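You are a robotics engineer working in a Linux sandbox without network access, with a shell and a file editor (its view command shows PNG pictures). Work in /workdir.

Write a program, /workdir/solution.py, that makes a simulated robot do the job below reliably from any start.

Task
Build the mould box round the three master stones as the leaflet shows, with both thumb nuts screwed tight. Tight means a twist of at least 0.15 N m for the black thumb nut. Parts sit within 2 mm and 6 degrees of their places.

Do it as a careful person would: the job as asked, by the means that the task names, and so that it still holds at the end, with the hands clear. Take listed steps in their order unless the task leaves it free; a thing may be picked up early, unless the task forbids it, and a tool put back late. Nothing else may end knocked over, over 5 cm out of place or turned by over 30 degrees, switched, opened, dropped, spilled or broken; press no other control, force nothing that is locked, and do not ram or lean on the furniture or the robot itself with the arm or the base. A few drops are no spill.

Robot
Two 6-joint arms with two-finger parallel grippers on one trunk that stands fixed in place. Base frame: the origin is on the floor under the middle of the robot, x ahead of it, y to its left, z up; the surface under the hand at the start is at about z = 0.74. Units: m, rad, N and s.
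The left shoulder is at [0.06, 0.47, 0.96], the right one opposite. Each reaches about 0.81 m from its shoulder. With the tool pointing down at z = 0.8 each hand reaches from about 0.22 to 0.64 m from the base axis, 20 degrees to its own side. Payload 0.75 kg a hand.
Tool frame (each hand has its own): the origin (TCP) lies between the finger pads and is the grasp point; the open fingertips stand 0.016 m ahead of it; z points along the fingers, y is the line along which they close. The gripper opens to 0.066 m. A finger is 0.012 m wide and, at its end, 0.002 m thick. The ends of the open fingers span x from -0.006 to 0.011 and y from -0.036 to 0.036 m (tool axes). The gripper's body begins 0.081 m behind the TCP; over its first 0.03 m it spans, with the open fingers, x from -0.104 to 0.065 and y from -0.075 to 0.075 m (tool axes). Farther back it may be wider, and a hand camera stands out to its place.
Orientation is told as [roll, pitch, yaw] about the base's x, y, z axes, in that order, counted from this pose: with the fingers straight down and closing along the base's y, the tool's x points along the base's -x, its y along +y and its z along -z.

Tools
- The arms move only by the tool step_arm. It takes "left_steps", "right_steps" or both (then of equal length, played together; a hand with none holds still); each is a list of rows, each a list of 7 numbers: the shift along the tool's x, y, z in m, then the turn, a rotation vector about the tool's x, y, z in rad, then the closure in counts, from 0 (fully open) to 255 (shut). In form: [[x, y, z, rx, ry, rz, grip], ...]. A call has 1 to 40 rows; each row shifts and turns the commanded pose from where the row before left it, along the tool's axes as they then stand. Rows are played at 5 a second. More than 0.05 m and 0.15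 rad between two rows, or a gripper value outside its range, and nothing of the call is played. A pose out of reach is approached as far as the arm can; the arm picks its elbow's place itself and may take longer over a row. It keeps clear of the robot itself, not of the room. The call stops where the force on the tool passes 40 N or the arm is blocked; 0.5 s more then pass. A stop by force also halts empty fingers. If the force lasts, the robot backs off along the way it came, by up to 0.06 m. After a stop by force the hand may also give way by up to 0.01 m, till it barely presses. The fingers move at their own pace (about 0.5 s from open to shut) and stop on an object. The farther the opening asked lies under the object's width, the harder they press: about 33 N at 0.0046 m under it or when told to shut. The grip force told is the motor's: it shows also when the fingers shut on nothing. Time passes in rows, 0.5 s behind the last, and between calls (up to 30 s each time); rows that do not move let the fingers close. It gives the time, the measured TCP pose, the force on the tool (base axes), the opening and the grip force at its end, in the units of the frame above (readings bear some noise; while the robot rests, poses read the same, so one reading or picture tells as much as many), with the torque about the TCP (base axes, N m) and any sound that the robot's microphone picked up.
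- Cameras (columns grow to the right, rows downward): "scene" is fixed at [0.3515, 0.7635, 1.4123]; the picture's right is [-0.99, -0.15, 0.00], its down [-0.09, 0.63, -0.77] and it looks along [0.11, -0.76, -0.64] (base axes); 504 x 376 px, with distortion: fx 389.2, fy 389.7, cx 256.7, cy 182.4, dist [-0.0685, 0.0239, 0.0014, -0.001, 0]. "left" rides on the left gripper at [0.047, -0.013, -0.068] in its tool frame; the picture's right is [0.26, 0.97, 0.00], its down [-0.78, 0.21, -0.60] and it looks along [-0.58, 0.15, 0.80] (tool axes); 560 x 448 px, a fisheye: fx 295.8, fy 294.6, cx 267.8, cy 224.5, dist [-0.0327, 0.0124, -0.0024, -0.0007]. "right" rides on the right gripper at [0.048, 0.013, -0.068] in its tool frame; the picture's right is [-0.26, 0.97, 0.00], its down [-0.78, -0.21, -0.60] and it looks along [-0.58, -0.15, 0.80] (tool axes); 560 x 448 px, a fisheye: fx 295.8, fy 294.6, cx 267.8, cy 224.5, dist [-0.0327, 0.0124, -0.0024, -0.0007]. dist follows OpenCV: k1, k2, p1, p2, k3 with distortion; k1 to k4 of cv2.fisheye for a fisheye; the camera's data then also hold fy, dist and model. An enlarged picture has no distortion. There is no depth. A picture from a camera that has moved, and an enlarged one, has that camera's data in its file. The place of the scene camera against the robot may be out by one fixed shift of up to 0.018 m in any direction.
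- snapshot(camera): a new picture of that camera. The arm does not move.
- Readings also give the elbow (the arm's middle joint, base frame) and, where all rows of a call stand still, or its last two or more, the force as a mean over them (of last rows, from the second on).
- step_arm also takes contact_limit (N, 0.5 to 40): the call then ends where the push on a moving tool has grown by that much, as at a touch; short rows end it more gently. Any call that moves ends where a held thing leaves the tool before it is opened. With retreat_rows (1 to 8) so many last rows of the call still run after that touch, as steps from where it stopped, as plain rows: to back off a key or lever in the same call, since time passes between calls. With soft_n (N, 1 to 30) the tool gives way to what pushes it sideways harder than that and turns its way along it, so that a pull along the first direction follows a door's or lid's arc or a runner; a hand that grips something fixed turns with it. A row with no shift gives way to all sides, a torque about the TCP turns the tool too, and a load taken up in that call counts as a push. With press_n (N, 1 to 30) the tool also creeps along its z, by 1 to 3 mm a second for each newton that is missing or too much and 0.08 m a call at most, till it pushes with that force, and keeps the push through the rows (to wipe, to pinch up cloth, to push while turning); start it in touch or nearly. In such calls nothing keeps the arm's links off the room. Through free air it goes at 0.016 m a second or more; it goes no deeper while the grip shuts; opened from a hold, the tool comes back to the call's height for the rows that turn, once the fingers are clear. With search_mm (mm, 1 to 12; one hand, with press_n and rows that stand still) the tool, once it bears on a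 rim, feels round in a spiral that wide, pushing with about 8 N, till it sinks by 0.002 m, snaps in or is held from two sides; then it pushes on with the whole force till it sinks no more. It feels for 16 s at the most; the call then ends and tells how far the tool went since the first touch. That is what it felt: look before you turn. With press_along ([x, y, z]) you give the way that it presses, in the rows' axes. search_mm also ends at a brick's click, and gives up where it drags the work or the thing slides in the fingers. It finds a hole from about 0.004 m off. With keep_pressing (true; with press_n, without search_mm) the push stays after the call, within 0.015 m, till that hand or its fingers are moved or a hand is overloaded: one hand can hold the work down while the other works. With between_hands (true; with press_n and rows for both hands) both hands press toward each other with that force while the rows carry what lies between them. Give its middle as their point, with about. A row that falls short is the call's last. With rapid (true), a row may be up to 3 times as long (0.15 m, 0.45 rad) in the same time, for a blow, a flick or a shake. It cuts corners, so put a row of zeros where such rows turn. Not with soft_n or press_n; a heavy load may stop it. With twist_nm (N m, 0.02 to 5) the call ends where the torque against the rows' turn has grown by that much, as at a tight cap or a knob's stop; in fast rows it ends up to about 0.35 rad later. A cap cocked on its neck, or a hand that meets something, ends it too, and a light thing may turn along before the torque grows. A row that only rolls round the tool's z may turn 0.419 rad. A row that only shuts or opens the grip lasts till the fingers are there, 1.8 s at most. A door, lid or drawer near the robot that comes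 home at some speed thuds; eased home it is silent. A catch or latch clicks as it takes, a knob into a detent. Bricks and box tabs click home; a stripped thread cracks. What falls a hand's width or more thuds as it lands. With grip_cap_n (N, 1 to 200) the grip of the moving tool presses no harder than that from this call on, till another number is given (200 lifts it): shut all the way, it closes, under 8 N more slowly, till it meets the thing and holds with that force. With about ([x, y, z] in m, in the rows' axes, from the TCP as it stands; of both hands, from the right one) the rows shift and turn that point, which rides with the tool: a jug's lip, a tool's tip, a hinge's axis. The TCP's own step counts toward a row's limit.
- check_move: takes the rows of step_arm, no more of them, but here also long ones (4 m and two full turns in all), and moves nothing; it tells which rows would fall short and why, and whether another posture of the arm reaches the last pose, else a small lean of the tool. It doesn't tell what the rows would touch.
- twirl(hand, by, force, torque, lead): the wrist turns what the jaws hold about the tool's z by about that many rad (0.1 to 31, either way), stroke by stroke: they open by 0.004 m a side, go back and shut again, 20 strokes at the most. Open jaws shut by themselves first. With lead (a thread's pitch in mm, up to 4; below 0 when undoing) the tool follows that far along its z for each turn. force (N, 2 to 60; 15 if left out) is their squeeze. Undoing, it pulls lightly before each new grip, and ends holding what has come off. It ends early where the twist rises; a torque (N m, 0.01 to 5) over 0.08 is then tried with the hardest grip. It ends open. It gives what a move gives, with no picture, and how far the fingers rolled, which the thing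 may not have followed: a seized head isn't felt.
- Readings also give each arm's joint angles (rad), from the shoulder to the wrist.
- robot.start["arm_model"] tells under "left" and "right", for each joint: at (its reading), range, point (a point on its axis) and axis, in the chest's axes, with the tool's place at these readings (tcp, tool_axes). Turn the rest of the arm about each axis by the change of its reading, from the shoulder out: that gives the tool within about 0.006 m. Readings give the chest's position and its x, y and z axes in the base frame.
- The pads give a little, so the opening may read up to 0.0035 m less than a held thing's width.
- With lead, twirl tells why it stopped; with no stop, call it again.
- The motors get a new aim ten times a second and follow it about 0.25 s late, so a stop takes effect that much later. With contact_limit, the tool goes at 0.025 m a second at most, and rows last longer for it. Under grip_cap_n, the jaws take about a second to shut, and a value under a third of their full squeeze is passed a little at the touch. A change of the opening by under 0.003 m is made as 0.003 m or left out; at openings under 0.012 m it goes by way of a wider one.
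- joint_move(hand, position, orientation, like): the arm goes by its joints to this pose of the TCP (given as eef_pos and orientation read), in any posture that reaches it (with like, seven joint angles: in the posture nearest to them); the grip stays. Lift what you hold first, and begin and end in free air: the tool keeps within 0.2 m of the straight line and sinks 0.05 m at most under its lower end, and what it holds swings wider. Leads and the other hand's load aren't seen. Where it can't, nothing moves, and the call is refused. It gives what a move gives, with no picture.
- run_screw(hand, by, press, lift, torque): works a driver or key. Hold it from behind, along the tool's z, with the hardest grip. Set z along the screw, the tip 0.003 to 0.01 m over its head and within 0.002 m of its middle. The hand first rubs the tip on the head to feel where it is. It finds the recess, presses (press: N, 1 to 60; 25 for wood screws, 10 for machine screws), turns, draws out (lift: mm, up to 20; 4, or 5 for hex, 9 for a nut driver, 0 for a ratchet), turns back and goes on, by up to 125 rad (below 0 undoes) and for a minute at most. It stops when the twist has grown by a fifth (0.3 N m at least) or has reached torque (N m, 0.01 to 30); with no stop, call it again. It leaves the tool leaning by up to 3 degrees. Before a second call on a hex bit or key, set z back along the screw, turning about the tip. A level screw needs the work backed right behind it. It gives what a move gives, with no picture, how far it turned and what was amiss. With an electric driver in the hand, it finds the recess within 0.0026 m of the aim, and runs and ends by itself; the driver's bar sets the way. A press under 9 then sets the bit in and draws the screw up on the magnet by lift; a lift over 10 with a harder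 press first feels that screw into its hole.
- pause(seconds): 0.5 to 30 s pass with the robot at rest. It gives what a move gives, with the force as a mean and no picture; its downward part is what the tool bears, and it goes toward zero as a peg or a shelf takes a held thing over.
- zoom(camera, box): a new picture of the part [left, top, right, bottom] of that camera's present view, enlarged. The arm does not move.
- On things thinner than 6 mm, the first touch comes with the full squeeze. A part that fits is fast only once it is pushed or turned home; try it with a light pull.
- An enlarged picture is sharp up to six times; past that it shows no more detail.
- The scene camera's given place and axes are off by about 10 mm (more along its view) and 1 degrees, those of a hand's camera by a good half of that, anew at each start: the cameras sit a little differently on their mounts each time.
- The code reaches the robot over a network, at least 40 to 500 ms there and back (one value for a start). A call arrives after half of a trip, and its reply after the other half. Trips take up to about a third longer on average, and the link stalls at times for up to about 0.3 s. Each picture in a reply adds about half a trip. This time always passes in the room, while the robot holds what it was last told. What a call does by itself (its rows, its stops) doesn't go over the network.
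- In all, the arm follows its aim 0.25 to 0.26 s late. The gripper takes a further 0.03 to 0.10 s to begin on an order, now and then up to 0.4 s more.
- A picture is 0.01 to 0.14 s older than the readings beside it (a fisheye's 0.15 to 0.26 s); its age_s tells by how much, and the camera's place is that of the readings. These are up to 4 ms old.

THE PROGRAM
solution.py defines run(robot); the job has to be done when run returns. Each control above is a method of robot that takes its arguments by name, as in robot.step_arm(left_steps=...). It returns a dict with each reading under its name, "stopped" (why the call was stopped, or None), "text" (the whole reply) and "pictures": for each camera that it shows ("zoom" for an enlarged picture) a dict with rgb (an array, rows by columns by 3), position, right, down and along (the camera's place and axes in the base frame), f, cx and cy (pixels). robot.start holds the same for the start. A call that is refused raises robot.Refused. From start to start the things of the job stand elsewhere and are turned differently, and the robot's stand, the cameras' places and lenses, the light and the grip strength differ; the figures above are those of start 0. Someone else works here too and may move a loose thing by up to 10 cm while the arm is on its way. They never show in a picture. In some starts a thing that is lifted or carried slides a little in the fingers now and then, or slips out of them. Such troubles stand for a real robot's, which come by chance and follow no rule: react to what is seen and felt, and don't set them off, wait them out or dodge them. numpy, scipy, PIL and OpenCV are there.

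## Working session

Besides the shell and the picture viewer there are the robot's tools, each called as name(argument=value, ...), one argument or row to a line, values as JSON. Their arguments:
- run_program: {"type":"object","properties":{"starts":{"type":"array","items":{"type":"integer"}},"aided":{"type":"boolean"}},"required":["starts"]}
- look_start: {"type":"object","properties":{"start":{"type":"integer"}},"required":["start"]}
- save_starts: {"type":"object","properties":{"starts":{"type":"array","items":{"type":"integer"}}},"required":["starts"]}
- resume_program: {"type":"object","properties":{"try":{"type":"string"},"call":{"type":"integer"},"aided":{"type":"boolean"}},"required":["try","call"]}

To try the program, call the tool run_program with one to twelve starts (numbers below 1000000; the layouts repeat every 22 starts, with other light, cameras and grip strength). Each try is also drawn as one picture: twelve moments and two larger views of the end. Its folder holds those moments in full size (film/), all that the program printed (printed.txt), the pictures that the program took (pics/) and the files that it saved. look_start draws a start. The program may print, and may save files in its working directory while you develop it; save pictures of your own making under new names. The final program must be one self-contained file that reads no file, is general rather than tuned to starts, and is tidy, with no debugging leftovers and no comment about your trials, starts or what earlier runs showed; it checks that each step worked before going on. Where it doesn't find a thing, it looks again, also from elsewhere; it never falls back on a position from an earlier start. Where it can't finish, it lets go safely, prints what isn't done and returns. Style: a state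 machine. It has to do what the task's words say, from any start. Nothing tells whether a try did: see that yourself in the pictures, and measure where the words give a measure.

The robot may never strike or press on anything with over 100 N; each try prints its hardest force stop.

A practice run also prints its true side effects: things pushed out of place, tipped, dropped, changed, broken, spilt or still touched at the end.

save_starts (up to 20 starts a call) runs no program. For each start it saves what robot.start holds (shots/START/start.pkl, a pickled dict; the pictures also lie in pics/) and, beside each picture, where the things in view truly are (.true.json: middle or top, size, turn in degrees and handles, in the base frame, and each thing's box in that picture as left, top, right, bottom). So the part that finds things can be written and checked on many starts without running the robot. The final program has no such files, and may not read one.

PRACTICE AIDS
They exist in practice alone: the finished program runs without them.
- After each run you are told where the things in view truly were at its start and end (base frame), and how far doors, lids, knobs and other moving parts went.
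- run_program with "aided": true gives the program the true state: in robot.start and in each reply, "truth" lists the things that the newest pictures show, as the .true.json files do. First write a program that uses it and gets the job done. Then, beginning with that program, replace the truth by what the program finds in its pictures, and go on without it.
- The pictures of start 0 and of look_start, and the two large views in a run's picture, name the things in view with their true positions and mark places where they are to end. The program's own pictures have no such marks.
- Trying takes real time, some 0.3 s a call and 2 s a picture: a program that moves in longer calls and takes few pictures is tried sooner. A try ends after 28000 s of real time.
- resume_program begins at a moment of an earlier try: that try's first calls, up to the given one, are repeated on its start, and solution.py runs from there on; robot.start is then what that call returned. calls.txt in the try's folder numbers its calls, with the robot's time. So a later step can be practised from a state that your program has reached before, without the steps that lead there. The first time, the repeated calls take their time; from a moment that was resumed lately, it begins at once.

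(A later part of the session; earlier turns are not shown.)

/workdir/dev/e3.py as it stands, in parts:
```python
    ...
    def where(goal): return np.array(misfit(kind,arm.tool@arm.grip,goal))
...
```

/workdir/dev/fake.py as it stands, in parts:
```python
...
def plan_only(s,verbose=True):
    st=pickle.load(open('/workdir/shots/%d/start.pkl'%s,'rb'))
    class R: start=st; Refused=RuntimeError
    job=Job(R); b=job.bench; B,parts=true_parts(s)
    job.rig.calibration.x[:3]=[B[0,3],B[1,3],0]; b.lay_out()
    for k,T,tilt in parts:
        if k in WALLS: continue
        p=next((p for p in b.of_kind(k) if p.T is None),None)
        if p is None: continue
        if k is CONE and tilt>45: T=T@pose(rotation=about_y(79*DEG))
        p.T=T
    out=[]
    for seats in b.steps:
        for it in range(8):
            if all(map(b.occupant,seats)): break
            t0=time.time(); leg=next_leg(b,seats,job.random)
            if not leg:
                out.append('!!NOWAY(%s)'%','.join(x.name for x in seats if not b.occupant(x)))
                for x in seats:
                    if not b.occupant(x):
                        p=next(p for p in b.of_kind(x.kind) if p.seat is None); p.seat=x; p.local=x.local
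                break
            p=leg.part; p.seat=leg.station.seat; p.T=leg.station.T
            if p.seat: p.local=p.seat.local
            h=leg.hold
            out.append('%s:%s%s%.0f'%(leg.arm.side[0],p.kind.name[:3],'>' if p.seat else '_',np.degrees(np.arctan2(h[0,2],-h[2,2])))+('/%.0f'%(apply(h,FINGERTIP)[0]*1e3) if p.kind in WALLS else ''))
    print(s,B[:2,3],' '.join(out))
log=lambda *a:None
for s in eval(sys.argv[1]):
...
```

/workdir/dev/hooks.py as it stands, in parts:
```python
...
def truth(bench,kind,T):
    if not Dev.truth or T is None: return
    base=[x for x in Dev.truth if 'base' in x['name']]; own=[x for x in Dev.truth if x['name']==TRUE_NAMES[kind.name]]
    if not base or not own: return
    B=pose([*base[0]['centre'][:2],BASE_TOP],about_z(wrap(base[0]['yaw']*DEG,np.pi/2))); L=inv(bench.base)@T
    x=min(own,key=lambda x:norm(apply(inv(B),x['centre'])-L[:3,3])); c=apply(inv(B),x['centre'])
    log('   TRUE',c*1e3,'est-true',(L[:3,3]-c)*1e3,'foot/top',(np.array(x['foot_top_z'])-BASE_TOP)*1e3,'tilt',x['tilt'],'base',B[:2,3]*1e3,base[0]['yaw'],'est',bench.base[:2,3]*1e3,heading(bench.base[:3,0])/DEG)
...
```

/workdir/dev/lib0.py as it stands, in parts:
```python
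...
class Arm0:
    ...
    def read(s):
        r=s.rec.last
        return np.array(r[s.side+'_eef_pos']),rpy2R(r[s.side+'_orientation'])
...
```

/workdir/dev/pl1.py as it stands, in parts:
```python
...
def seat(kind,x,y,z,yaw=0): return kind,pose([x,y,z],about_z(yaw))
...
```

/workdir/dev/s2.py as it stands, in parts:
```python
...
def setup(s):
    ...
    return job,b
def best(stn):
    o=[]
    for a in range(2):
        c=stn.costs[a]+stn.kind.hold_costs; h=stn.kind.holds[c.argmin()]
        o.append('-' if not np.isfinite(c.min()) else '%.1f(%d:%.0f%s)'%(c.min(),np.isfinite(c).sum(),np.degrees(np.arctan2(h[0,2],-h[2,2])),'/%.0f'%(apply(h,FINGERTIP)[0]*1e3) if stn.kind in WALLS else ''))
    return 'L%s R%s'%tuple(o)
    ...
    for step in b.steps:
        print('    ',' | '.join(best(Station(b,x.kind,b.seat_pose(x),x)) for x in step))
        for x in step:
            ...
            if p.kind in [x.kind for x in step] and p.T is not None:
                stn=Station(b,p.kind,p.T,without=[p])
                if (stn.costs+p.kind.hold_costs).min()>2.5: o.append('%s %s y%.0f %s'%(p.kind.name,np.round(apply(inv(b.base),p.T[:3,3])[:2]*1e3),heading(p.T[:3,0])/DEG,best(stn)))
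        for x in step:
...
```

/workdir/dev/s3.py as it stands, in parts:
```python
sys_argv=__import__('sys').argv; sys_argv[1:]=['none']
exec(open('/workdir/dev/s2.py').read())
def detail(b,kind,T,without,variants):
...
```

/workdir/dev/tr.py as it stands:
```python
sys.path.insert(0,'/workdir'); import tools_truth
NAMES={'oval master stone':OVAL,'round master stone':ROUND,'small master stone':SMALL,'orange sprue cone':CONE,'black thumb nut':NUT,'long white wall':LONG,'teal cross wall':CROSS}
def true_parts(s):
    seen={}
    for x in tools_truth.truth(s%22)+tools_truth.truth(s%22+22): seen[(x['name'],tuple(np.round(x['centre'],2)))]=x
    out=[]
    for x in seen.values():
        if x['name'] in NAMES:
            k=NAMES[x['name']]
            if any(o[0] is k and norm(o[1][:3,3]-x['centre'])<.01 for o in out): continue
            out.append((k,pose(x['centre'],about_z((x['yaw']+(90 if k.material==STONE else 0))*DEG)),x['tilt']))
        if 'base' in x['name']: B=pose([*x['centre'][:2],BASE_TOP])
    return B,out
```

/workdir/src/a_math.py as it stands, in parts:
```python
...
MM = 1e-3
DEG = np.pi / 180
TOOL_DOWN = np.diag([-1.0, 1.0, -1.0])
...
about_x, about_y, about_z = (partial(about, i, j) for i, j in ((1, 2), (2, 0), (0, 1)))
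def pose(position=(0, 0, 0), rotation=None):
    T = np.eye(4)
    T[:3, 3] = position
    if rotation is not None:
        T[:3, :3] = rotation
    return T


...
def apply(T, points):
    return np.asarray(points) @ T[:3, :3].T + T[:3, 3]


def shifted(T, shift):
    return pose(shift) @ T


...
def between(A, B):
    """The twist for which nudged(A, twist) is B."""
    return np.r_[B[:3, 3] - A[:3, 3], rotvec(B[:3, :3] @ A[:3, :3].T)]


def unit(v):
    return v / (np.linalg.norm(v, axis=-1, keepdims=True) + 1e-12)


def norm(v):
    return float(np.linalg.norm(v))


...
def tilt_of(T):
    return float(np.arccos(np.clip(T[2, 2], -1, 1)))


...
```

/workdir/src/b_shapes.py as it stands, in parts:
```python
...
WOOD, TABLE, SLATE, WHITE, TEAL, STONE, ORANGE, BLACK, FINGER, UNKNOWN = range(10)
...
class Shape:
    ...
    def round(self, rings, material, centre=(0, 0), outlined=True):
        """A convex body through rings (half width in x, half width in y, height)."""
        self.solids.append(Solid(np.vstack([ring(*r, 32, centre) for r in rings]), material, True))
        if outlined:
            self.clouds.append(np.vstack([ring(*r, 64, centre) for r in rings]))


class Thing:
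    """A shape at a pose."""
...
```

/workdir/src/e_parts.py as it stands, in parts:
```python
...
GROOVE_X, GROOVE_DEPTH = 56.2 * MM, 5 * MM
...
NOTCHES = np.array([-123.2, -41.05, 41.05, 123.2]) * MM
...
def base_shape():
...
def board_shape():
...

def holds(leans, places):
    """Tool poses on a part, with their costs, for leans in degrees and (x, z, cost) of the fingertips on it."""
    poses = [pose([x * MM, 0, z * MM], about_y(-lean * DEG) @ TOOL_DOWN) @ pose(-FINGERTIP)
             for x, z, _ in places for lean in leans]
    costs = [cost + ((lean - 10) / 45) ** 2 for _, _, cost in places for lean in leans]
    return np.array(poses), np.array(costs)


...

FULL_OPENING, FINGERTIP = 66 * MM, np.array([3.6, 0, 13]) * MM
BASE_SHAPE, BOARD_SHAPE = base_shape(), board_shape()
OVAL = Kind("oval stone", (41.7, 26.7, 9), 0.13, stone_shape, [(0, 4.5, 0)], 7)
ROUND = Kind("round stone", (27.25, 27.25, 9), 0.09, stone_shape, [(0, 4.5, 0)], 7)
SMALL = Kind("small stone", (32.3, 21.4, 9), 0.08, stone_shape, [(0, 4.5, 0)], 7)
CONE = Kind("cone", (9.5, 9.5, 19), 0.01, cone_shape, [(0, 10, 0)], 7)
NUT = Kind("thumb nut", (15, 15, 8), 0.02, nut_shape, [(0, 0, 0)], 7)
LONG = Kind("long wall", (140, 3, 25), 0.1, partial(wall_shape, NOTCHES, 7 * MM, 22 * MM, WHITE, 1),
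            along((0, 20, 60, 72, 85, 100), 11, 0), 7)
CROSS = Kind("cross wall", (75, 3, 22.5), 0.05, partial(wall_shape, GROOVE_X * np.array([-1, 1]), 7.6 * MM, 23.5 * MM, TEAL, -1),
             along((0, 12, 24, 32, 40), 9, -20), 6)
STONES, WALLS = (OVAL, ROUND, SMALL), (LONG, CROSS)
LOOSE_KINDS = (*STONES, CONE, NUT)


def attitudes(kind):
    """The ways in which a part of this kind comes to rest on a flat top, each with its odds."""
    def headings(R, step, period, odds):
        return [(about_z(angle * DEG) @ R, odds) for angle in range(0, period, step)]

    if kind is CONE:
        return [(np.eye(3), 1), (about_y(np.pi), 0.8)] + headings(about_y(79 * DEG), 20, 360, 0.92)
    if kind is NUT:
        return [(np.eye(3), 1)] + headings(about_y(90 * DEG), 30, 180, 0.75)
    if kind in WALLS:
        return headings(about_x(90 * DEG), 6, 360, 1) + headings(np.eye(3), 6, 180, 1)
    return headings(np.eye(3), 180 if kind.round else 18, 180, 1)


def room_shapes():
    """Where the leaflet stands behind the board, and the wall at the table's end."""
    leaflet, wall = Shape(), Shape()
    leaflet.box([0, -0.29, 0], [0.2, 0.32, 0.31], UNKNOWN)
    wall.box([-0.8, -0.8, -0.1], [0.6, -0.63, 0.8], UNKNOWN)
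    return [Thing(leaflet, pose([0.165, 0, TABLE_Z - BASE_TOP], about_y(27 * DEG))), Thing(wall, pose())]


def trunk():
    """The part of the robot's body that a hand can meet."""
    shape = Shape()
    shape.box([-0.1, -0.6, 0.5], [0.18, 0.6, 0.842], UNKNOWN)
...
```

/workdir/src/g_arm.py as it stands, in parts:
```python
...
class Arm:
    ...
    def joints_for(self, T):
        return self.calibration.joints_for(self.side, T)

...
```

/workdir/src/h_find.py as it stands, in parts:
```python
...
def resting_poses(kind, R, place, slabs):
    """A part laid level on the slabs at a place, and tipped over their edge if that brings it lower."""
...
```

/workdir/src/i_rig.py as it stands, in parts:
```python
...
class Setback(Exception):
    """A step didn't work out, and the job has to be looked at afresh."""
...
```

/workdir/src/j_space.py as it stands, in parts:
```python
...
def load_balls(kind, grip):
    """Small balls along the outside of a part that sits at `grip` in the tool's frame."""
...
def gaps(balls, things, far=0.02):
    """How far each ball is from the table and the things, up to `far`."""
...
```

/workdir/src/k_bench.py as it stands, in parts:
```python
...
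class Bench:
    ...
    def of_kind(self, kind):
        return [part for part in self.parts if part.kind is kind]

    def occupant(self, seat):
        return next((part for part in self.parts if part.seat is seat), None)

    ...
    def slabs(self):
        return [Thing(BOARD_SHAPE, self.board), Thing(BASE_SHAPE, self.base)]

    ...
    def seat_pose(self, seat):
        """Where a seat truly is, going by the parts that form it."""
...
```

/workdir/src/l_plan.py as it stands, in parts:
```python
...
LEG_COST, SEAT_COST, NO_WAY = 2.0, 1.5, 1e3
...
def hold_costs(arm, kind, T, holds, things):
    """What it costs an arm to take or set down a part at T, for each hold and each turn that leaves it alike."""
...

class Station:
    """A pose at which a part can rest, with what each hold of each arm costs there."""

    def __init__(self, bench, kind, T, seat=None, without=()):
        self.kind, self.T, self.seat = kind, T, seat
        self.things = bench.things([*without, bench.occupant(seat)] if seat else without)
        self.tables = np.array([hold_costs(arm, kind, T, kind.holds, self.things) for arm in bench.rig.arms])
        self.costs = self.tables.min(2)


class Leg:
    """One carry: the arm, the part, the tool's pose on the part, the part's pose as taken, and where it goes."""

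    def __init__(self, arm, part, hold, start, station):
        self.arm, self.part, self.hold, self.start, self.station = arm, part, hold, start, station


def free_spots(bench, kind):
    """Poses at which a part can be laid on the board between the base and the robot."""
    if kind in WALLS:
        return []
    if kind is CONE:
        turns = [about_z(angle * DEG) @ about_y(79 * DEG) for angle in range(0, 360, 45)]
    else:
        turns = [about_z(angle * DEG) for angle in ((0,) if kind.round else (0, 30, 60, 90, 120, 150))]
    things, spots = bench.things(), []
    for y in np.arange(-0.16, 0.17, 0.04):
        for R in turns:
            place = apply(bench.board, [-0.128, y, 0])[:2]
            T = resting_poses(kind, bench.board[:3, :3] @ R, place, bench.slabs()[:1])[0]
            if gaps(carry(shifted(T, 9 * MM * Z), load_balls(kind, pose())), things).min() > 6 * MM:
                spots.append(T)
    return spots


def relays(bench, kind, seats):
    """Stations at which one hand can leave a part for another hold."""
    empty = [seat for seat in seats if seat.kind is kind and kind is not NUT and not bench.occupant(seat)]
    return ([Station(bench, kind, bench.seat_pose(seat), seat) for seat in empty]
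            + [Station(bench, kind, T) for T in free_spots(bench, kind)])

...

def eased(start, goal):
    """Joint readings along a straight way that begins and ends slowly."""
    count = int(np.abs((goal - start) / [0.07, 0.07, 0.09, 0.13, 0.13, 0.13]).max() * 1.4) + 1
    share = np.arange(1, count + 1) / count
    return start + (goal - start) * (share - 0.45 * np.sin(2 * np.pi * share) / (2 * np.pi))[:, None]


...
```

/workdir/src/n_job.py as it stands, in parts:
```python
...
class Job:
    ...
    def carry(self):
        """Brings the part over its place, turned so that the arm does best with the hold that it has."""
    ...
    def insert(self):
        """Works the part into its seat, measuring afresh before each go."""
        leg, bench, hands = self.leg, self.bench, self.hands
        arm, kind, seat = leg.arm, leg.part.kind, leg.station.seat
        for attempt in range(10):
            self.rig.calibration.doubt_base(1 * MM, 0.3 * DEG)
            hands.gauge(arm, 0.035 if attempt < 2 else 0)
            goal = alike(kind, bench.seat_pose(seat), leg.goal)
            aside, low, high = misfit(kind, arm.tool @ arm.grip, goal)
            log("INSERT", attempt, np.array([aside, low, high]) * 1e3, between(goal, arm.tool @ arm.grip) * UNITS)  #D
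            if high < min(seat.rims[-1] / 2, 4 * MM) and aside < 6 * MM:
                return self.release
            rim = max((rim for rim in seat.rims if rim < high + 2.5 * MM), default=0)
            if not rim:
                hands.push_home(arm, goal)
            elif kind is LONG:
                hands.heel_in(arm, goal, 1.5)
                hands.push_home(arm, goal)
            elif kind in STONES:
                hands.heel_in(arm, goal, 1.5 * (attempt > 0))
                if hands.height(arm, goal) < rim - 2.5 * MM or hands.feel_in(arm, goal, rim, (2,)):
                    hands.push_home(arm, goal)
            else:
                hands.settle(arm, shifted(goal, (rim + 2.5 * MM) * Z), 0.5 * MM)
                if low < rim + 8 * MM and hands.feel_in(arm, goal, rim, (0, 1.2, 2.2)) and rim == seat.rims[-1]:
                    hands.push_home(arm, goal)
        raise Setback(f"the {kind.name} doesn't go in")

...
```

```bash
cd /workdir; python - <<'EOF'
def sub(f,a,b,n=1):
    s=open('src/'+f).read(); assert a in s,(f,a); open('src/'+f,'w').write(s.replace(a,b,n))
s=open('src/e_parts.py').read()
a=s.index('def holds('); b=s.index('def attitudes(')
s=s[:a]+'''FULL_OPENING, FINGERTIP = 66 * MM, np.array([3.6, 0, 13]) * MM
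LEANS = (-35, -25, -12, 0, 10, 20, 30, 38, 45, 50, 55)


def holds(x, z, cost=0.0, leans=LEANS, askew=0):
    """Tool poses, with their costs, that have the fingertips at x and z on a part; askew, one finger comes closer."""
    place, roll = np.array([x, 3.4 * askew, z]) * MM, about_x(-8 * askew * DEG)
    return [(pose(place, roll @ about_y(-lean * DEG) @ TOOL_DOWN) @ pose(-FINGERTIP), cost + min(((lean - 10) / 45) ** 2, 1.2))
            for lean in leans]


def wall_holds(offsets, z, best):
    return [hold for x in sorted({*offsets, *(-x for x in offsets)}) for hold in holds(x, z, ((x - best) / 40) ** 2)]


class Kind:
    """What parts of one sort share: size, shape, the turns that leave them alike, and the ways to hold them."""

    def __init__(self, name, half, mass, shape, ways, spare=7):
        self.name, self.half, self.mass = name, np.array(half) * MM, mass
        self.shape = shape(self.half)
        self.material = self.shape.solids[0].material
        self.round = half[0] == half[1]
        self.turns = np.array([pose(rotation=about_z(a * DEG)) for a in range(0, 360, 10 if self.round else 180)])
        self.holds, self.hold_costs = map(np.array, zip(*ways))
        self.width = 2 * self.half[1]
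        self.opening = min(self.width + 2 * spare * MM, FULL_OPENING)


BASE_SHAPE, BOARD_SHAPE = base_shape(), board_shape()
STONE_HOLDS = holds(0, 4.5) + holds(0, 3, 4, askew=1) + holds(0, 3, 4, askew=-1)
OVAL = Kind("oval stone", (41.7, 26.7, 9), 0.13, stone_shape, STONE_HOLDS)
ROUND = Kind("round stone", (27.25, 27.25, 9), 0.09, stone_shape, STONE_HOLDS)
SMALL = Kind("small stone", (32.3, 21.4, 9), 0.08, stone_shape, STONE_HOLDS)
CONE = Kind("cone", (9.5, 9.5, 19), 0.01, cone_shape, holds(0, 10, leans=(*LEANS, *range(70, 161, 15), *range(-140, -49, 18))))
NUT = Kind("thumb nut", (15, 15, 8), 0.02, nut_shape, holds(0, 0))
LONG = Kind("long wall", (140, 3, 25), 0.1, partial(wall_shape, NOTCHES, 7 * MM, 22 * MM, WHITE, 1),
            wall_holds((0, 20, 60, 72, 85, 100), 11, 0))
CROSS = Kind("cross wall", (75, 3, 22.5), 0.05, partial(wall_shape, GROOVE_X * np.array([-1, 1]), 7.6 * MM, 23.5 * MM, TEAL, -1),
             wall_holds((0, 12, 24, 32, 40), 9, -20), 6)
STONES, WALLS = (OVAL, ROUND, SMALL), (LONG, CROSS)
LOOSE_KINDS = (*STONES, CONE, NUT)


'''+s[b:]
open('src/e_parts.py','w').write(s)

s=open('src/l_plan.py').read()
a=s.index('class Station:'); b=s.index('def eased(')
s=s[:a]+'''class Station:
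    """A pose at which a part can rest among some things, with what each hold of each arm costs there."""

    def __init__(self, bench, kind, T, things, seat=None):
        self.T, self.seat = T, seat
        self.tables = np.array([hold_costs(arm, kind, T, kind.holds, things) for arm in bench.rig.arms])
        self.costs = self.tables.min(2)


def station_of(bench, part):
    return Station(bench, part.kind, part.T, bench.things([part]))


def seat_station(bench, seat):
    """A seat as a station; a hold that is askew won't do there."""
    station = Station(bench, seat.kind, bench.seat_pose(seat), bench.things([bench.occupant(seat)]), seat)
    station.costs[:, np.abs(seat.kind.holds[:, 2, 1]) > 0.01] = np.inf
    return station


def free_spots(bench, kind):
    """Stations at which a part can be laid on the board between the base and the robot."""
    if kind in WALLS:
        return []
    if kind is CONE:
        turns = [about_z(angle * DEG) @ about_y(79 * DEG) for angle in range(0, 360, 45)]
    else:
        turns = [about_z(angle * DEG) for angle in ((0,) if kind.round else (0, 30, 60, 90, 120, 150))]
    things, spots = bench.things(), []
    for y, R in product((0, 0.04, 0.08, 0.12, 0.16, 0.31, 0.36, -0.04, -0.08, -0.12, -0.16, -0.22, -0.3), turns):
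        T = resting_poses(kind, bench.board[:3, :3] @ R, apply(bench.board, [-0.132, y, 0])[:2], bench.slabs()[:1])[0]
        if gaps(carry(shifted(T, 9 * MM * Z), load_balls(kind, pose())), things).min() > 6 * MM:
            spots.append(Station(bench, kind, T, things))
    return spots


class Leg:
    """One carry: the arm, the part, the tool's pose on the part, the part's pose as taken, and where it goes."""

    def __init__(self, arm, part, hold, start, station, cost):
        self.arm, self.part, self.hold, self.start, self.station, self.cost = arm, part, hold, start, station, cost


def first_leg(bench, part, start, goal, stops, hold_cost):
    """The first carry of the cheapest chain from one station to another, with the cost of the whole chain."""
    stations = [start, goal] + [stop for stop in stops if stop.seat is None or stop.seat is not goal.seat]
    costs = np.array([station.costs for station in stations])
    legs = costs[:, None] + costs[None] + hold_cost
    links = legs.min((2, 3)) + LEG_COST + SEAT_COST * np.array([station.seat is not None for station in stations])
    rest = np.where(np.arange(len(stations)) == 1, 0, np.inf)
    for _ in range(3):
        rest = np.minimum(rest, (links + rest).min(1))
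    total = links[0] + rest
    stop = 1 + total[1:].argmin()
    arm, hold = np.unravel_index(legs[0, stop].argmin(), legs.shape[2:])
    taken = start.T @ part.kind.turns[start.tables[arm, hold].argmin()]
    return Leg(bench.rig.arms[arm], part, part.kind.holds[hold], taken, stations[stop], min(total[stop], NO_WAY))


def next_leg(bench, seats, random):
    """Shares the parts out among the seats of a step and gives the carry to do now, the hardest first."""
    due = []
    for kind in dict.fromkeys(seat.kind for seat in seats if not bench.occupant(seat)):
        own = [seat for seat in seats if seat.kind is kind and not (kind is NUT and bench.occupant(seat))]
        parts = [part for part in bench.of_kind(kind) if part.T is not None and not (kind is NUT and part.seat)]
        goals = [seat_station(bench, seat) for seat in own]
        stops, legs, costs = None, {}, np.zeros((len(parts), len(own)))
        for i, part in enumerate(parts):
            start = station_of(bench, part)
            bias = kind.hold_costs + random.random((2, len(kind.holds))) * min(0.7 * part.tries, 3)
            for j, goal in enumerate(goals):
                if part.seat is not goal.seat:
                    legs[i, j] = first_leg(bench, part, start, goal, [], bias)
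                    if legs[i, j].cost > 7:
                        if stops is None:
                            stops = free_spots(bench, kind) + [goal for goal in goals if kind is not NUT and not bench.occupant(goal.seat)]
                        legs[i, j] = first_leg(bench, part, start, goal, stops, bias)
                    costs[i, j] = legs[i, j].cost
        log("costs", kind.name, costs)  #D
        due += [legs[i, j] for i, j in zip(*linear_sum_assignment(costs)) if not bench.occupant(own[j])]
    return max(due, key=lambda leg: leg.cost * (leg.cost < NO_WAY), default=None)


def clearing_leg(bench):
    """A carry that takes a nut from where the walls, once in place, would keep the hands off it; or None."""
    walls = [part for part in bench.parts if part.kind in WALLS]
    built = [Thing(seat.kind.shape, bench.seat_pose(seat)) for step in bench.steps for seat in step if seat.kind in WALLS]
    for nut in bench.of_kind(NUT):
        def cost_then(T):
            return (Station(bench, NUT, T, bench.things([nut, *walls]) + built).costs + NUT.hold_costs).min()

        if nut.T is not None and not nut.seat and cost_then(nut.T) > 4:
            start = station_of(bench, nut)
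            legs = [first_leg(bench, nut, start, spot, [], NUT.hold_costs + cost_then(spot.T)) for spot in free_spots(bench, NUT)]
            leg = min(legs, key=lambda leg: leg.cost, default=None)
            if leg and leg.cost < min(cost_then(nut.T) + LEG_COST, NO_WAY):
                return leg
    return None


def best_stroke(bench, nut):
    """The arm, and the tool's poses in the seat's frame, for the longest clockwise turn of a nut that comes easily."""
    T = shifted(bench.seat_pose(nut.seat), -3 * MM * Z)
    tables, best = Station(bench, NUT, T, bench.things([nut])).tables, (-np.inf, None, None)
    for arm, table in zip(bench.rig.arms, tables):
        for hold, costs in zip(NUT.holds, table):
            q = arm.joints_for(T @ NUT.turns @ hold)
            for first in np.flatnonzero(np.isfinite(costs)):
                turns = (first - np.arange(19)) % len(costs)
                smooth = np.isfinite(costs[turns[1:]]) & (np.abs(np.diff(q[turns], axis=0)).max(1) < 0.4)
                for count in range(3, 1 + np.r_[smooth, False].argmin()):
                    merit = np.log(count) - 0.3 * costs[turns[:count + 1]].mean() - 0.1 * costs[turns[:count + 1]].max() - abs(hold[0, 2])
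                    if merit > best[0]:
                        best = merit, arm, (NUT.turns[first] @ hold, 10 * count)
    if best[1] is None:
        raise Setback("no hand has room to turn the nut")
    _, arm, (tool, sweep) = best
    angles = np.linspace(0, -sweep * DEG, int(sweep / 7) + 2)
    return arm, np.array([pose(-3 * MM * Z, R) @ tool for R in about_z(angles)])


'''+s[b:]
open('src/l_plan.py','w').write(s)

s=open('dev/fake.py').read()
s=s.replace('''            t0=time.time(); leg=next_leg(b,seats,job.random)
            if not leg:''','''            t0=time.time(); leg=seats[0].kind in WALLS and clearing_leg(b) or next_leg(b,seats,job.random)
            if seats[0].kind in WALLS and not drawn and leg.cost>THR:
                drawn=True; out.append('DRAW(%.0f)'%leg.cost); x=job.rig.calibration.x; x[:2]+=0.035*unit(np.array([0.06,0])-x[:2]); continue
            if not leg or leg.cost>=NO_WAY:''').replace('    out=[]\n','    out=[]; drawn=False\n').replace("if p.kind in WALLS else ''))","if p.kind in WALLS else '')+('(%.0f)'%leg.cost if leg.cost>8 else ''))").replace('range(8)','range(10)')
s=s.replace("    print(s,B[:2,3],' '.join(out))","""    for p in b.of_kind(NUT):
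        arm,tools=best_stroke(b,p); out.append('T:%s%.0f/%.0f'%(arm.side[0],np.degrees(np.arccos(-tools[0][2,2])),np.degrees(norm(between(tools[0],tools[-1])[3:]))))
    print(s,B[:2,3],' '.join(out))""").replace('log=lambda','THR=float(sys.argv[2]) if len(sys.argv)>2 else 99\nlog=lambda')
open('dev/fake.py','w').write(s)
EOF
(timeout 550 python dev/fake.py "range(10)" > /tmp/f1 2>&1 &  timeout 550 python dev/fake.py "range(10,20)" > /tmp/f2 2>&1; wait); cat /tmp/f1 /tmp/f2 | sed 's/  */ /g'
```

```text
0 [0.513 0.009] r:ova_30 r:sma>30 l:ova>38 r:rou>30 l:con>45 l:con>30 l:con>10 l:lon>45/-60 l:lon>20/0 r:cro>20/-24(11) l:cro>45/0 r:cro>20/-24(11) l:cro>45/-12 r:cro>30/-12 r:cro>10/-24 l:thu_10 l:thu>10 r:thu>10 T:r10/180 T:l0/180
 12.9s
1 [0.463 0.009] r:ova_0 l:ova>38 r:sma>38 r:rou>20 l:con>38 l:con>20 l:con>10 l:lon>38/-20 l:lon>10/0 r:cro>10/-24(8) r:cro>38/-12 l:cro>38/-12 r:cro>20/-24 r:cro>10/-24 l:thu>45 l:thu>0 T:l0/180 T:r0/180
 11.2s
2 [ 0.463 -0.091] r:ova_0 r:sma_0(12) l:ova>38 r:sma>38 r:rou>10 l:con>38 r:con>38 l:con>20 l:lon>50/-60 l:lon>38/0 r:cro>38/-12 r:cro>10/-24 r:cro>10/-24 r:cro>10/-24 r:thu>20 l:thu>10 T:r0/180 T:l10/150
 13.9s
3 [0.513 0.009] r:ova_10 l:ova>38 r:sma>38 r:rou>30 l:con>45 l:con>30 l:con>10 l:lon>45/-60 l:lon>20/0 r:cro>20/-24(11) l:cro>45/0 r:cro>20/-24(11) l:cro>45/-12 r:cro>30/-12 r:cro>10/-24 r:thu>38 l:thu>10 T:r10/180 T:l0/180
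 10.7s
4 [0.463 0.009] r:ova_0(11) l:sma_10 l:ova>38 r:sma>38 r:rou>20 l:con>38 l:con>20 l:con>10 l:lon>38/-20 l:lon>10/0 r:cro>10/-24(8) r:cro>38/-12 l:cro>38/-12 r:cro>20/-24 r:cro>10/-24 l:thu>45 l:thu>0 T:r0/180 T:l0/180
 13.0s
5 [0.513 0.009] r:sma_-12(11) l:ova>38 r:sma>38 r:rou>30 l:con>30 r:con>38 l:con>10 l:lon>45/-60 l:lon>20/0 r:cro>20/-24(11) l:cro>45/0 r:cro>30/-12(11) l:cro>45/-12 r:cro>20/-24 r:cro>10/-24 l:thu_10 l:thu>20 r:thu>10 T:l0/180 T:r10/180
 12.4s
6 [ 0.563 -0.041] r:ova_0(15) l:ova>50 r:sma>38 r:rou>30 l:con>-50 r:con>38 l:con>30 l:lon>38/-20(18) r:lon>50/-85(13) l:lon>38/-20 r:cro>45/-12(15) l:cro>45/-12 r:cro>45/-12 r:cro>20/-24 r:cro>10/-24 l:thu>30 r:thu>20 T:r10/160 T:l30/110
 9.7s
7 [0.463 0.009] r:ova_0 r:sma>-25 l:ova>38 r:rou>20 l:con>38 l:con>20 l:con>10 l:lon>38/-20 l:lon>10/0 r:cro>10/-24(8) r:cro>38/-12 l:cro>38/-12 r:cro>20/-24 r:cro>10/-24 l:thu>10 r:thu>20 T:r0/180 T:l0/180
 10.3s
8 [ 0.513 -0.091] r:sma>-25 r:ova>45 r:rou>10 l:con>30 l:con>50 r:con>30 l:con>30 l:lon>38/-20(9) r:lon>38/0 l:lon>38/-20 r:cro>45/-12 r:cro>20/-24 r:cro>10/-24 r:cro>10/-24 r:thu>20 l:thu>20 T:r0/180 T:l30/110
 8.3s
9 [ 0.513 -0.041] r:ova_0 r:sma>38 l:ova>38 r:rou>20 l:con>45 l:con>20 r:con>10 l:thu_38 l:lon>50/-72(10) l:lon>30/-20 r:cro>30/-12(10) l:cro>38/-12 r:cro>38/-12 r:cro>10/-24 r:cro>10/-24 l:thu>10 r:thu>10 T:r0/180 T:l20/140
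 13.8s
10 [ 0.463 -0.091] r:sma>50(8) r:ova_0 l:ova>38 r:rou>0 l:con>30 l:con>38 r:con>20 l:con>20 l:lon>50/-60 l:lon>38/0 r:cro>38/-12 r:cro>10/-24 r:cro>10/-24 r:cro>10/-24 l:thu_0 l:thu>10 r:thu>10 T:r0/180 T:l10/150
 19.9s
11 [0.463 0.009] r:ova_0 l:ova>38 r:sma>38 r:rou>20 l:con>38 l:con>20 l:con>10 l:lon>38/-20 l:lon>10/0 r:cro>20/-24(8) r:cro>38/-12 l:cro>38/-12 r:cro>10/-24 r:cro>10/-24 l:thu>45 l:thu>10 T:l0/180 T:r0/180
 10.2s
12 [ 0.463 -0.091] r:sma>-35 r:ova>38 r:rou>0 l:con>30 r:con>10 r:con>10 l:lon>50/-60 l:lon>38/0 r:cro>38/-12 r:cro>10/-24 r:cro>10/-24 r:cro>10/-24 l:thu_0 l:thu>10 r:thu>10 T:r0/180 T:l10/150
 11.6s
13 [ 0.463 -0.091] r:ova>38 r:sma>38 r:rou>10 l:con>-50 r:con>55 l:con>20 l:lon>50/-60 l:lon>38/0 r:cro>38/-12 r:cro>10/-24 r:cro>10/-24 r:cro>10/-24 l:thu_0 l:thu>10 r:thu>10 T:r0/180 T:l10/150
 11.5s
14 [ 0.463 -0.091] r:ova_10(11) r:sma>38 r:ova>38 r:rou>0 l:con>38 l:con>20 r:con>20 l:lon>50/-60 l:lon>38/0 r:cro>38/-12 r:cro>10/-24 r:cro>10/-24 r:cro>10/-24 l:thu_0 l:thu>10 r:thu>10 T:r0/180 T:l10/150
 13.3s
15 [0.463 0.009] r:ova_10 l:ova>38 r:sma>38 r:rou>20 l:con>20 l:con>10 !!NOWAY(cone of the small stone) l:lon>38/-20 l:lon>10/0 r:cro>10/-24(8) r:cro>38/-12 l:cro>38/-12 r:cro>20/-24 r:cro>10/-24 l:thu>45 l:thu>0 T:l0/180 T:r0/180
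 9.4s
16 [ 0.563 -0.141] r:ova>45 r:sma>38 r:rou>20 l:con>55(10) r:con>30 l:con>55 r:con>20 r:lon>50/-85(13) l:lon>55/-72(10) r:cro>30/-24 r:cro>20/-24 r:cro>10/-24 r:cro>10/-24 l:thu>38 r:thu>10 T:r0/180 T:r38/70
 7.7s
17 [0.563 0.009] r:ova_20 l:sma_0(12) l:sma_0 l:ova>38 r:sma>38 l:rou>38 l:con>50 l:con>45 l:con>30 l:lon>30/-20 DRAW(1000) l:lon>50/-60(8) r:cro>30/-12(13) l:cro>45/-12(9) r:cro>30/-12(13) l:cro>45/-12(9) r:cro>30/-12 r:cro>10/-24 l:thu>55(8) l:thu>10 T:l10/180 T:r10/170
 12.1s
18 [ 0.563 -0.141] r:ova>38 r:sma>38 r:rou>20 l:con>55(10) r:con>55(9) r:con>30 l:con>55 r:lon>50/-85(13) l:lon>55/-72(10) r:cro>30/-24 r:cro>20/-24 r:cro>10/-24 r:cro>10/-24 l:thu_10 l:thu>38 r:thu>20 T:r38/70 T:r0/180
 9.4s
19 [0.513 0.009] r:ova_0 r:sma>38 l:ova>38 r:rou>30 l:con>30 l:con>10 !!NOWAY(cone of the small stone) l:lon>45/-60 l:lon>20/0 r:cro>20/-24(11) l:cro>45/0 r:cro>20/-24(11) l:cro>45/-12 r:cro>30/-12 r:cro>10/-24 l:thu_10 l:thu>10 r:thu>10 T:l0/180 T:r10/180
 13.4s
```

```bash
cd /workdir; python - <<'EOF'
s=open('dev/s2.py').read()
s=s.replace("Station(b,x.kind,b.seat_pose(x),x)","seat_station(b,x),x.kind").replace("stn=Station(b,p.kind,p.T,without=[p])","stn=station_of(b,p)").replace("def best(stn):","def best(stn,kind):").replace("stn.kind","kind").replace("best(stn)))","best(stn,p.kind)))")
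open('dev/s2.py','w').write(s)
s=open('dev/fake.py').read()
s=s.replace("if seats[0].kind in WALLS and not drawn and leg.cost>THR:","if seats[0].kind is CONE and not drawn and B[0,3]>0.545:").replace("0.035*unit","THR*MM*unit")
open('dev/fake.py','w').write(s)
EOF
python dev/fake.py "[6,16,17,18]" 30 & python dev/s2.py parts "[15,19]"; wait; python - <<'EOF'
import sys; sys.path.insert(0,'/workdir'); import tools_truth
for s in (15,19):
    for x in tools_truth.truth(s):
        if 'cone' in x['name'] or 'board' in x['name']: print(s,{k:x[k] for k in x if k!='box'})
EOF
```

```text
15 [0.463 0.009] cone [151. 161.] y51 L- R-
19 [0.513 0.009] 
6 [ 0.563 -0.041] r:ova_0(15) l:ova>50 r:sma>38 r:rou>30 DRAW(8) l:con>-50 r:con>38 l:con>30 l:lon>30/-20(12) r:lon>45/-60 l:lon>38/0 r:cro>38/-12(10) l:cro>38/-12 r:cro>38/-12 r:cro>20/-24 r:cro>10/-24 l:thu>30 r:thu>20 T:r0/180 T:l20/120
   10.6s
16 [ 0.563 -0.141] r:ova>45 r:sma>38 r:rou>20 DRAW(10) l:con>45(9) r:con>30 l:con>45 r:con>20 l:lon>45/-60(12) r:lon>38/0 l:lon>45/-60 r:cro>30/-24 r:cro>20/-24 r:cro>10/-24 r:cro>10/-24 l:thu>30 r:thu>10 T:r0/180 T:l30/70
   8.8s
17 [0.563 0.009] r:ova_20 l:sma_0(12) l:sma_0 l:ova>38 r:sma>38 l:rou>38 DRAW(7) l:con>45 l:con>30 l:con>20 l:lon>50/-60(9) l:lon>30/0 r:cro>30/-12(14) l:cro>45/-12(10) r:cro>30/-12(14) l:cro>45/-12(10) r:cro>30/-12 r:cro>10/-24 l:thu_20 l:thu>10 r:thu>20 T:l10/170 T:r10/150
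   15.2s
18 [ 0.563 -0.141] r:ova>38 r:sma>38 r:rou>20 DRAW(10) l:con>45(9) r:con>30 l:con>45(9) r:con>30 l:con>45 l:lon>45/-60(12) r:lon>38/0 l:lon>45/-60 r:cro>30/-24 r:cro>20/-24 r:cro>10/-24 r:cro>10/-24 l:thu_10 l:thu>30 r:thu>20 T:l30/70 T:r0/180
   11.0s
15 {'name': 'casting work board', 'centre': [0.443, 0.009, 0.754], 'size': [0.8, 0.3, 0.028], 'yaw': -90.0, 'tilt': 0, 'foot_top_z': [0.74, 0.768]}
15 {'name': 'orange sprue cone', 'centre': [0.614, 0.17, 0.748], 'size': [0.019, 0.019, 0.038], 'yaw': 51.0, 'tilt': 80, 'foot_top_z': [0.733, 0.762]}
15 {'name': 'orange sprue cone', 'centre': [0.372, 0.292, 0.768], 'size': [0.019, 0.019, 0.038], 'yaw': -51.0, 'tilt': 0, 'foot_top_z': [0.749, 0.787]}
15 {'name': 'orange sprue cone', 'centre': [0.433, 0.3, 0.768], 'size': [0.019, 0.019, 0.038], 'yaw': -20.0, 'tilt': 0, 'foot_top_z': [0.749, 0.787]}
19 {'name': 'casting work board', 'centre': [0.493, 0.009, 0.754], 'size': [0.8, 0.3, 0.028], 'yaw': -90.0, 'tilt': 0, 'foot_top_z': [0.74, 0.768]}
19 {'name': 'orange sprue cone', 'centre': [0.609, 0.289, 0.768], 'size': [0.019, 0.019, 0.038], 'yaw': -132.0, 'tilt': 0, 'foot_top_z': [0.749, 0.787]}
19 {'name': 'orange sprue cone', 'centre': [0.412, 0.323, 0.768], 'size': [0.019, 0.019, 0.038], 'yaw': -16.0, 'tilt': 0, 'foot_top_z': [0.749, 0.787]}
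19 {'name': 'orange sprue cone', 'centre': [0.564, 0.431, 0.748], 'size': [0.019, 0.019, 0.038], 'yaw': 14.0, 'tilt': 80, 'foot_top_z': [0.731, 0.764]}
```

```bash
cd /workdir; cat > dev/s4.py <<'EOF'
sys_argv=__import__('sys').argv; sys_argv[1:]=['none']
exec(open('/workdir/dev/s2.py').read())
for s in (15,19):
    job,b=setup(s); print([None if p.T is None else np.round(p.T[:3,3],3) for p in b.of_kind(CONE)])
    spots=free_spots(b,CONE); print(s,len(spots),sum(np.isfinite(x.costs).any() for x in spots))
    p=[p for p in b.of_kind(CONE) if p.T is not None and tilt_of(p.T)>1][0]
    for yaw in range(0,360,30):
        p.T=pose(p.T[:3,3],about_z(yaw*DEG)@about_y(79*DEG)); st=station_of(b,p)
        print(yaw,best(st,CONE),first_leg(b,p,st,seat_station(b,b.steps[1][1]),spots,CONE.hold_costs).cost)
EOF
python dev/s4.py; ls shots/15/pics shots/19/pics
```

```text
[array([0.614, 0.17 , 0.748]), array([0.372, 0.292, 0.768]), array([0.433, 0.3  , 0.768])]
15 0 0
0 L2.0(2:115) R- 1000.0
30 L- R- 1000.0
60 L- R- 1000.0
90 L- R- 1000.0
120 L- R- 1000.0
150 L3.4(3:55) R- 7.2639149092869895
180 L- R- 1000.0
210 L5.2(1:55) R- 9.084156034425817
240 L- R- 1000.0
270 L- R- 1000.0
300 L- R- 1000.0
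330 L3.6(2:100) R- 1000.0
[array([0.609, 0.289, 0.768]), array([0.412, 0.323, 0.768]), array([0.564, 0.431, 0.748])]
19 0 0
0 L1.5(8:85) R- 1000.0
30 L1.2(11:70) R- 6.240536141427461
60 L1.1(13:50) R- 4.841422937078114
90 L0.5(14:38) R- 4.012041148077854
120 L0.5(14:38) R- 4.020585970360986
150 L0.8(13:38) R- 4.389150769700235
180 L1.5(10:-86) R- 6.73039076313133
210 L2.0(11:-86) R- 7.256853912056387
240 L1.7(13:-104) R- 5.436711177019209
270 L1.3(11:-122) R- 5.856046342657444
300 L1.7(10:100) R- 7.254771437629573
330 L2.0(9:100) R- 1000.0
shots/15/pics:
000_left.json
000_left.png
000_left.true.json
000_right.json
000_right.png
000_right.true.json
000_scene.json
000_scene.png
000_scene.true.json

shots/19/pics:
000_left.json
000_left.png
000_left.true.json
000_right.json
000_right.png
000_right.true.json
000_scene.json
000_scene.png
000_scene.true.json
```

```bash
cd /workdir; sed -i 's/shifted(T, 9 \* MM \* Z), load_balls/shifted(T, 12 * MM * Z), load_balls/' src/l_plan.py; python dev/s4.py; python - <<'EOF'
import cv2,json,numpy as np
ims=[]
for s in (15,37):
  for c in ('scene','left'):
    try: im=cv2.imread('/workdir/shots/%d/pics/000_%s.png'%(s,c)); t=json.load(open('/workdir/shots/%d/pics/000_%s.true.json'%(s,c)))
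    except Exception as e: continue
    t=t if isinstance(t,list) else t.get('things',t)
    for x in t:
        if 'cone' in x['name'] and x['tilt']>40:
            b=x['box']; cx,cy=int((b[0]+b[2])/2),int((b[1]+b[3])/2)
            ims.append(cv2.resize(cv2.getRectSubPix(im,(100,100),(cx,cy)),None,fx=5,fy=5,interpolation=cv2.INTER_CUBIC))
print(len(ims)); cv2.imwrite('/workdir/pics/m1.png',np.hstack(ims))
EOF
```

```text
[array([0.614, 0.17 , 0.748]), array([0.372, 0.292, 0.768]), array([0.433, 0.3  , 0.768])]
15 83 82
0 L2.0(2:115) R- 8.637266037017511
30 L- R- 1000.0
60 L- R- 1000.0
90 L- R- 1000.0
120 L- R- 1000.0
150 L3.4(3:55) R- 7.2639149092869895
180 L- R- 1000.0
210 L5.2(1:55) R- 9.084156034425817
240 L- R- 1000.0
270 L- R- 1000.0
300 L- R- 1000.0
330 L3.6(2:100) R- 9.875314051759172
[array([0.609, 0.289, 0.768]), array([0.412, 0.323, 0.768]), array([0.564, 0.431, 0.748])]
19 74 72
0 L1.5(8:85) R- 7.376726330576041
30 L1.2(11:70) R- 6.240536141427461
60 L1.1(13:50) R- 4.841422937078114
90 L0.5(14:38) R- 4.012041148077854
120 L0.5(14:38) R- 4.020585970360986
150 L0.8(13:38) R- 4.389150769700235
180 L1.5(10:-86) R- 6.73039076313133
210 L2.0(11:-86) R- 7.256853912056387
240 L1.7(13:-104) R- 5.436711177019209
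270 L1.3(11:-122) R- 5.856046342657444
300 L1.7(10:100) R- 7.254771437629573
330 L2.0(9:100) R- 7.937700397103082
4
```

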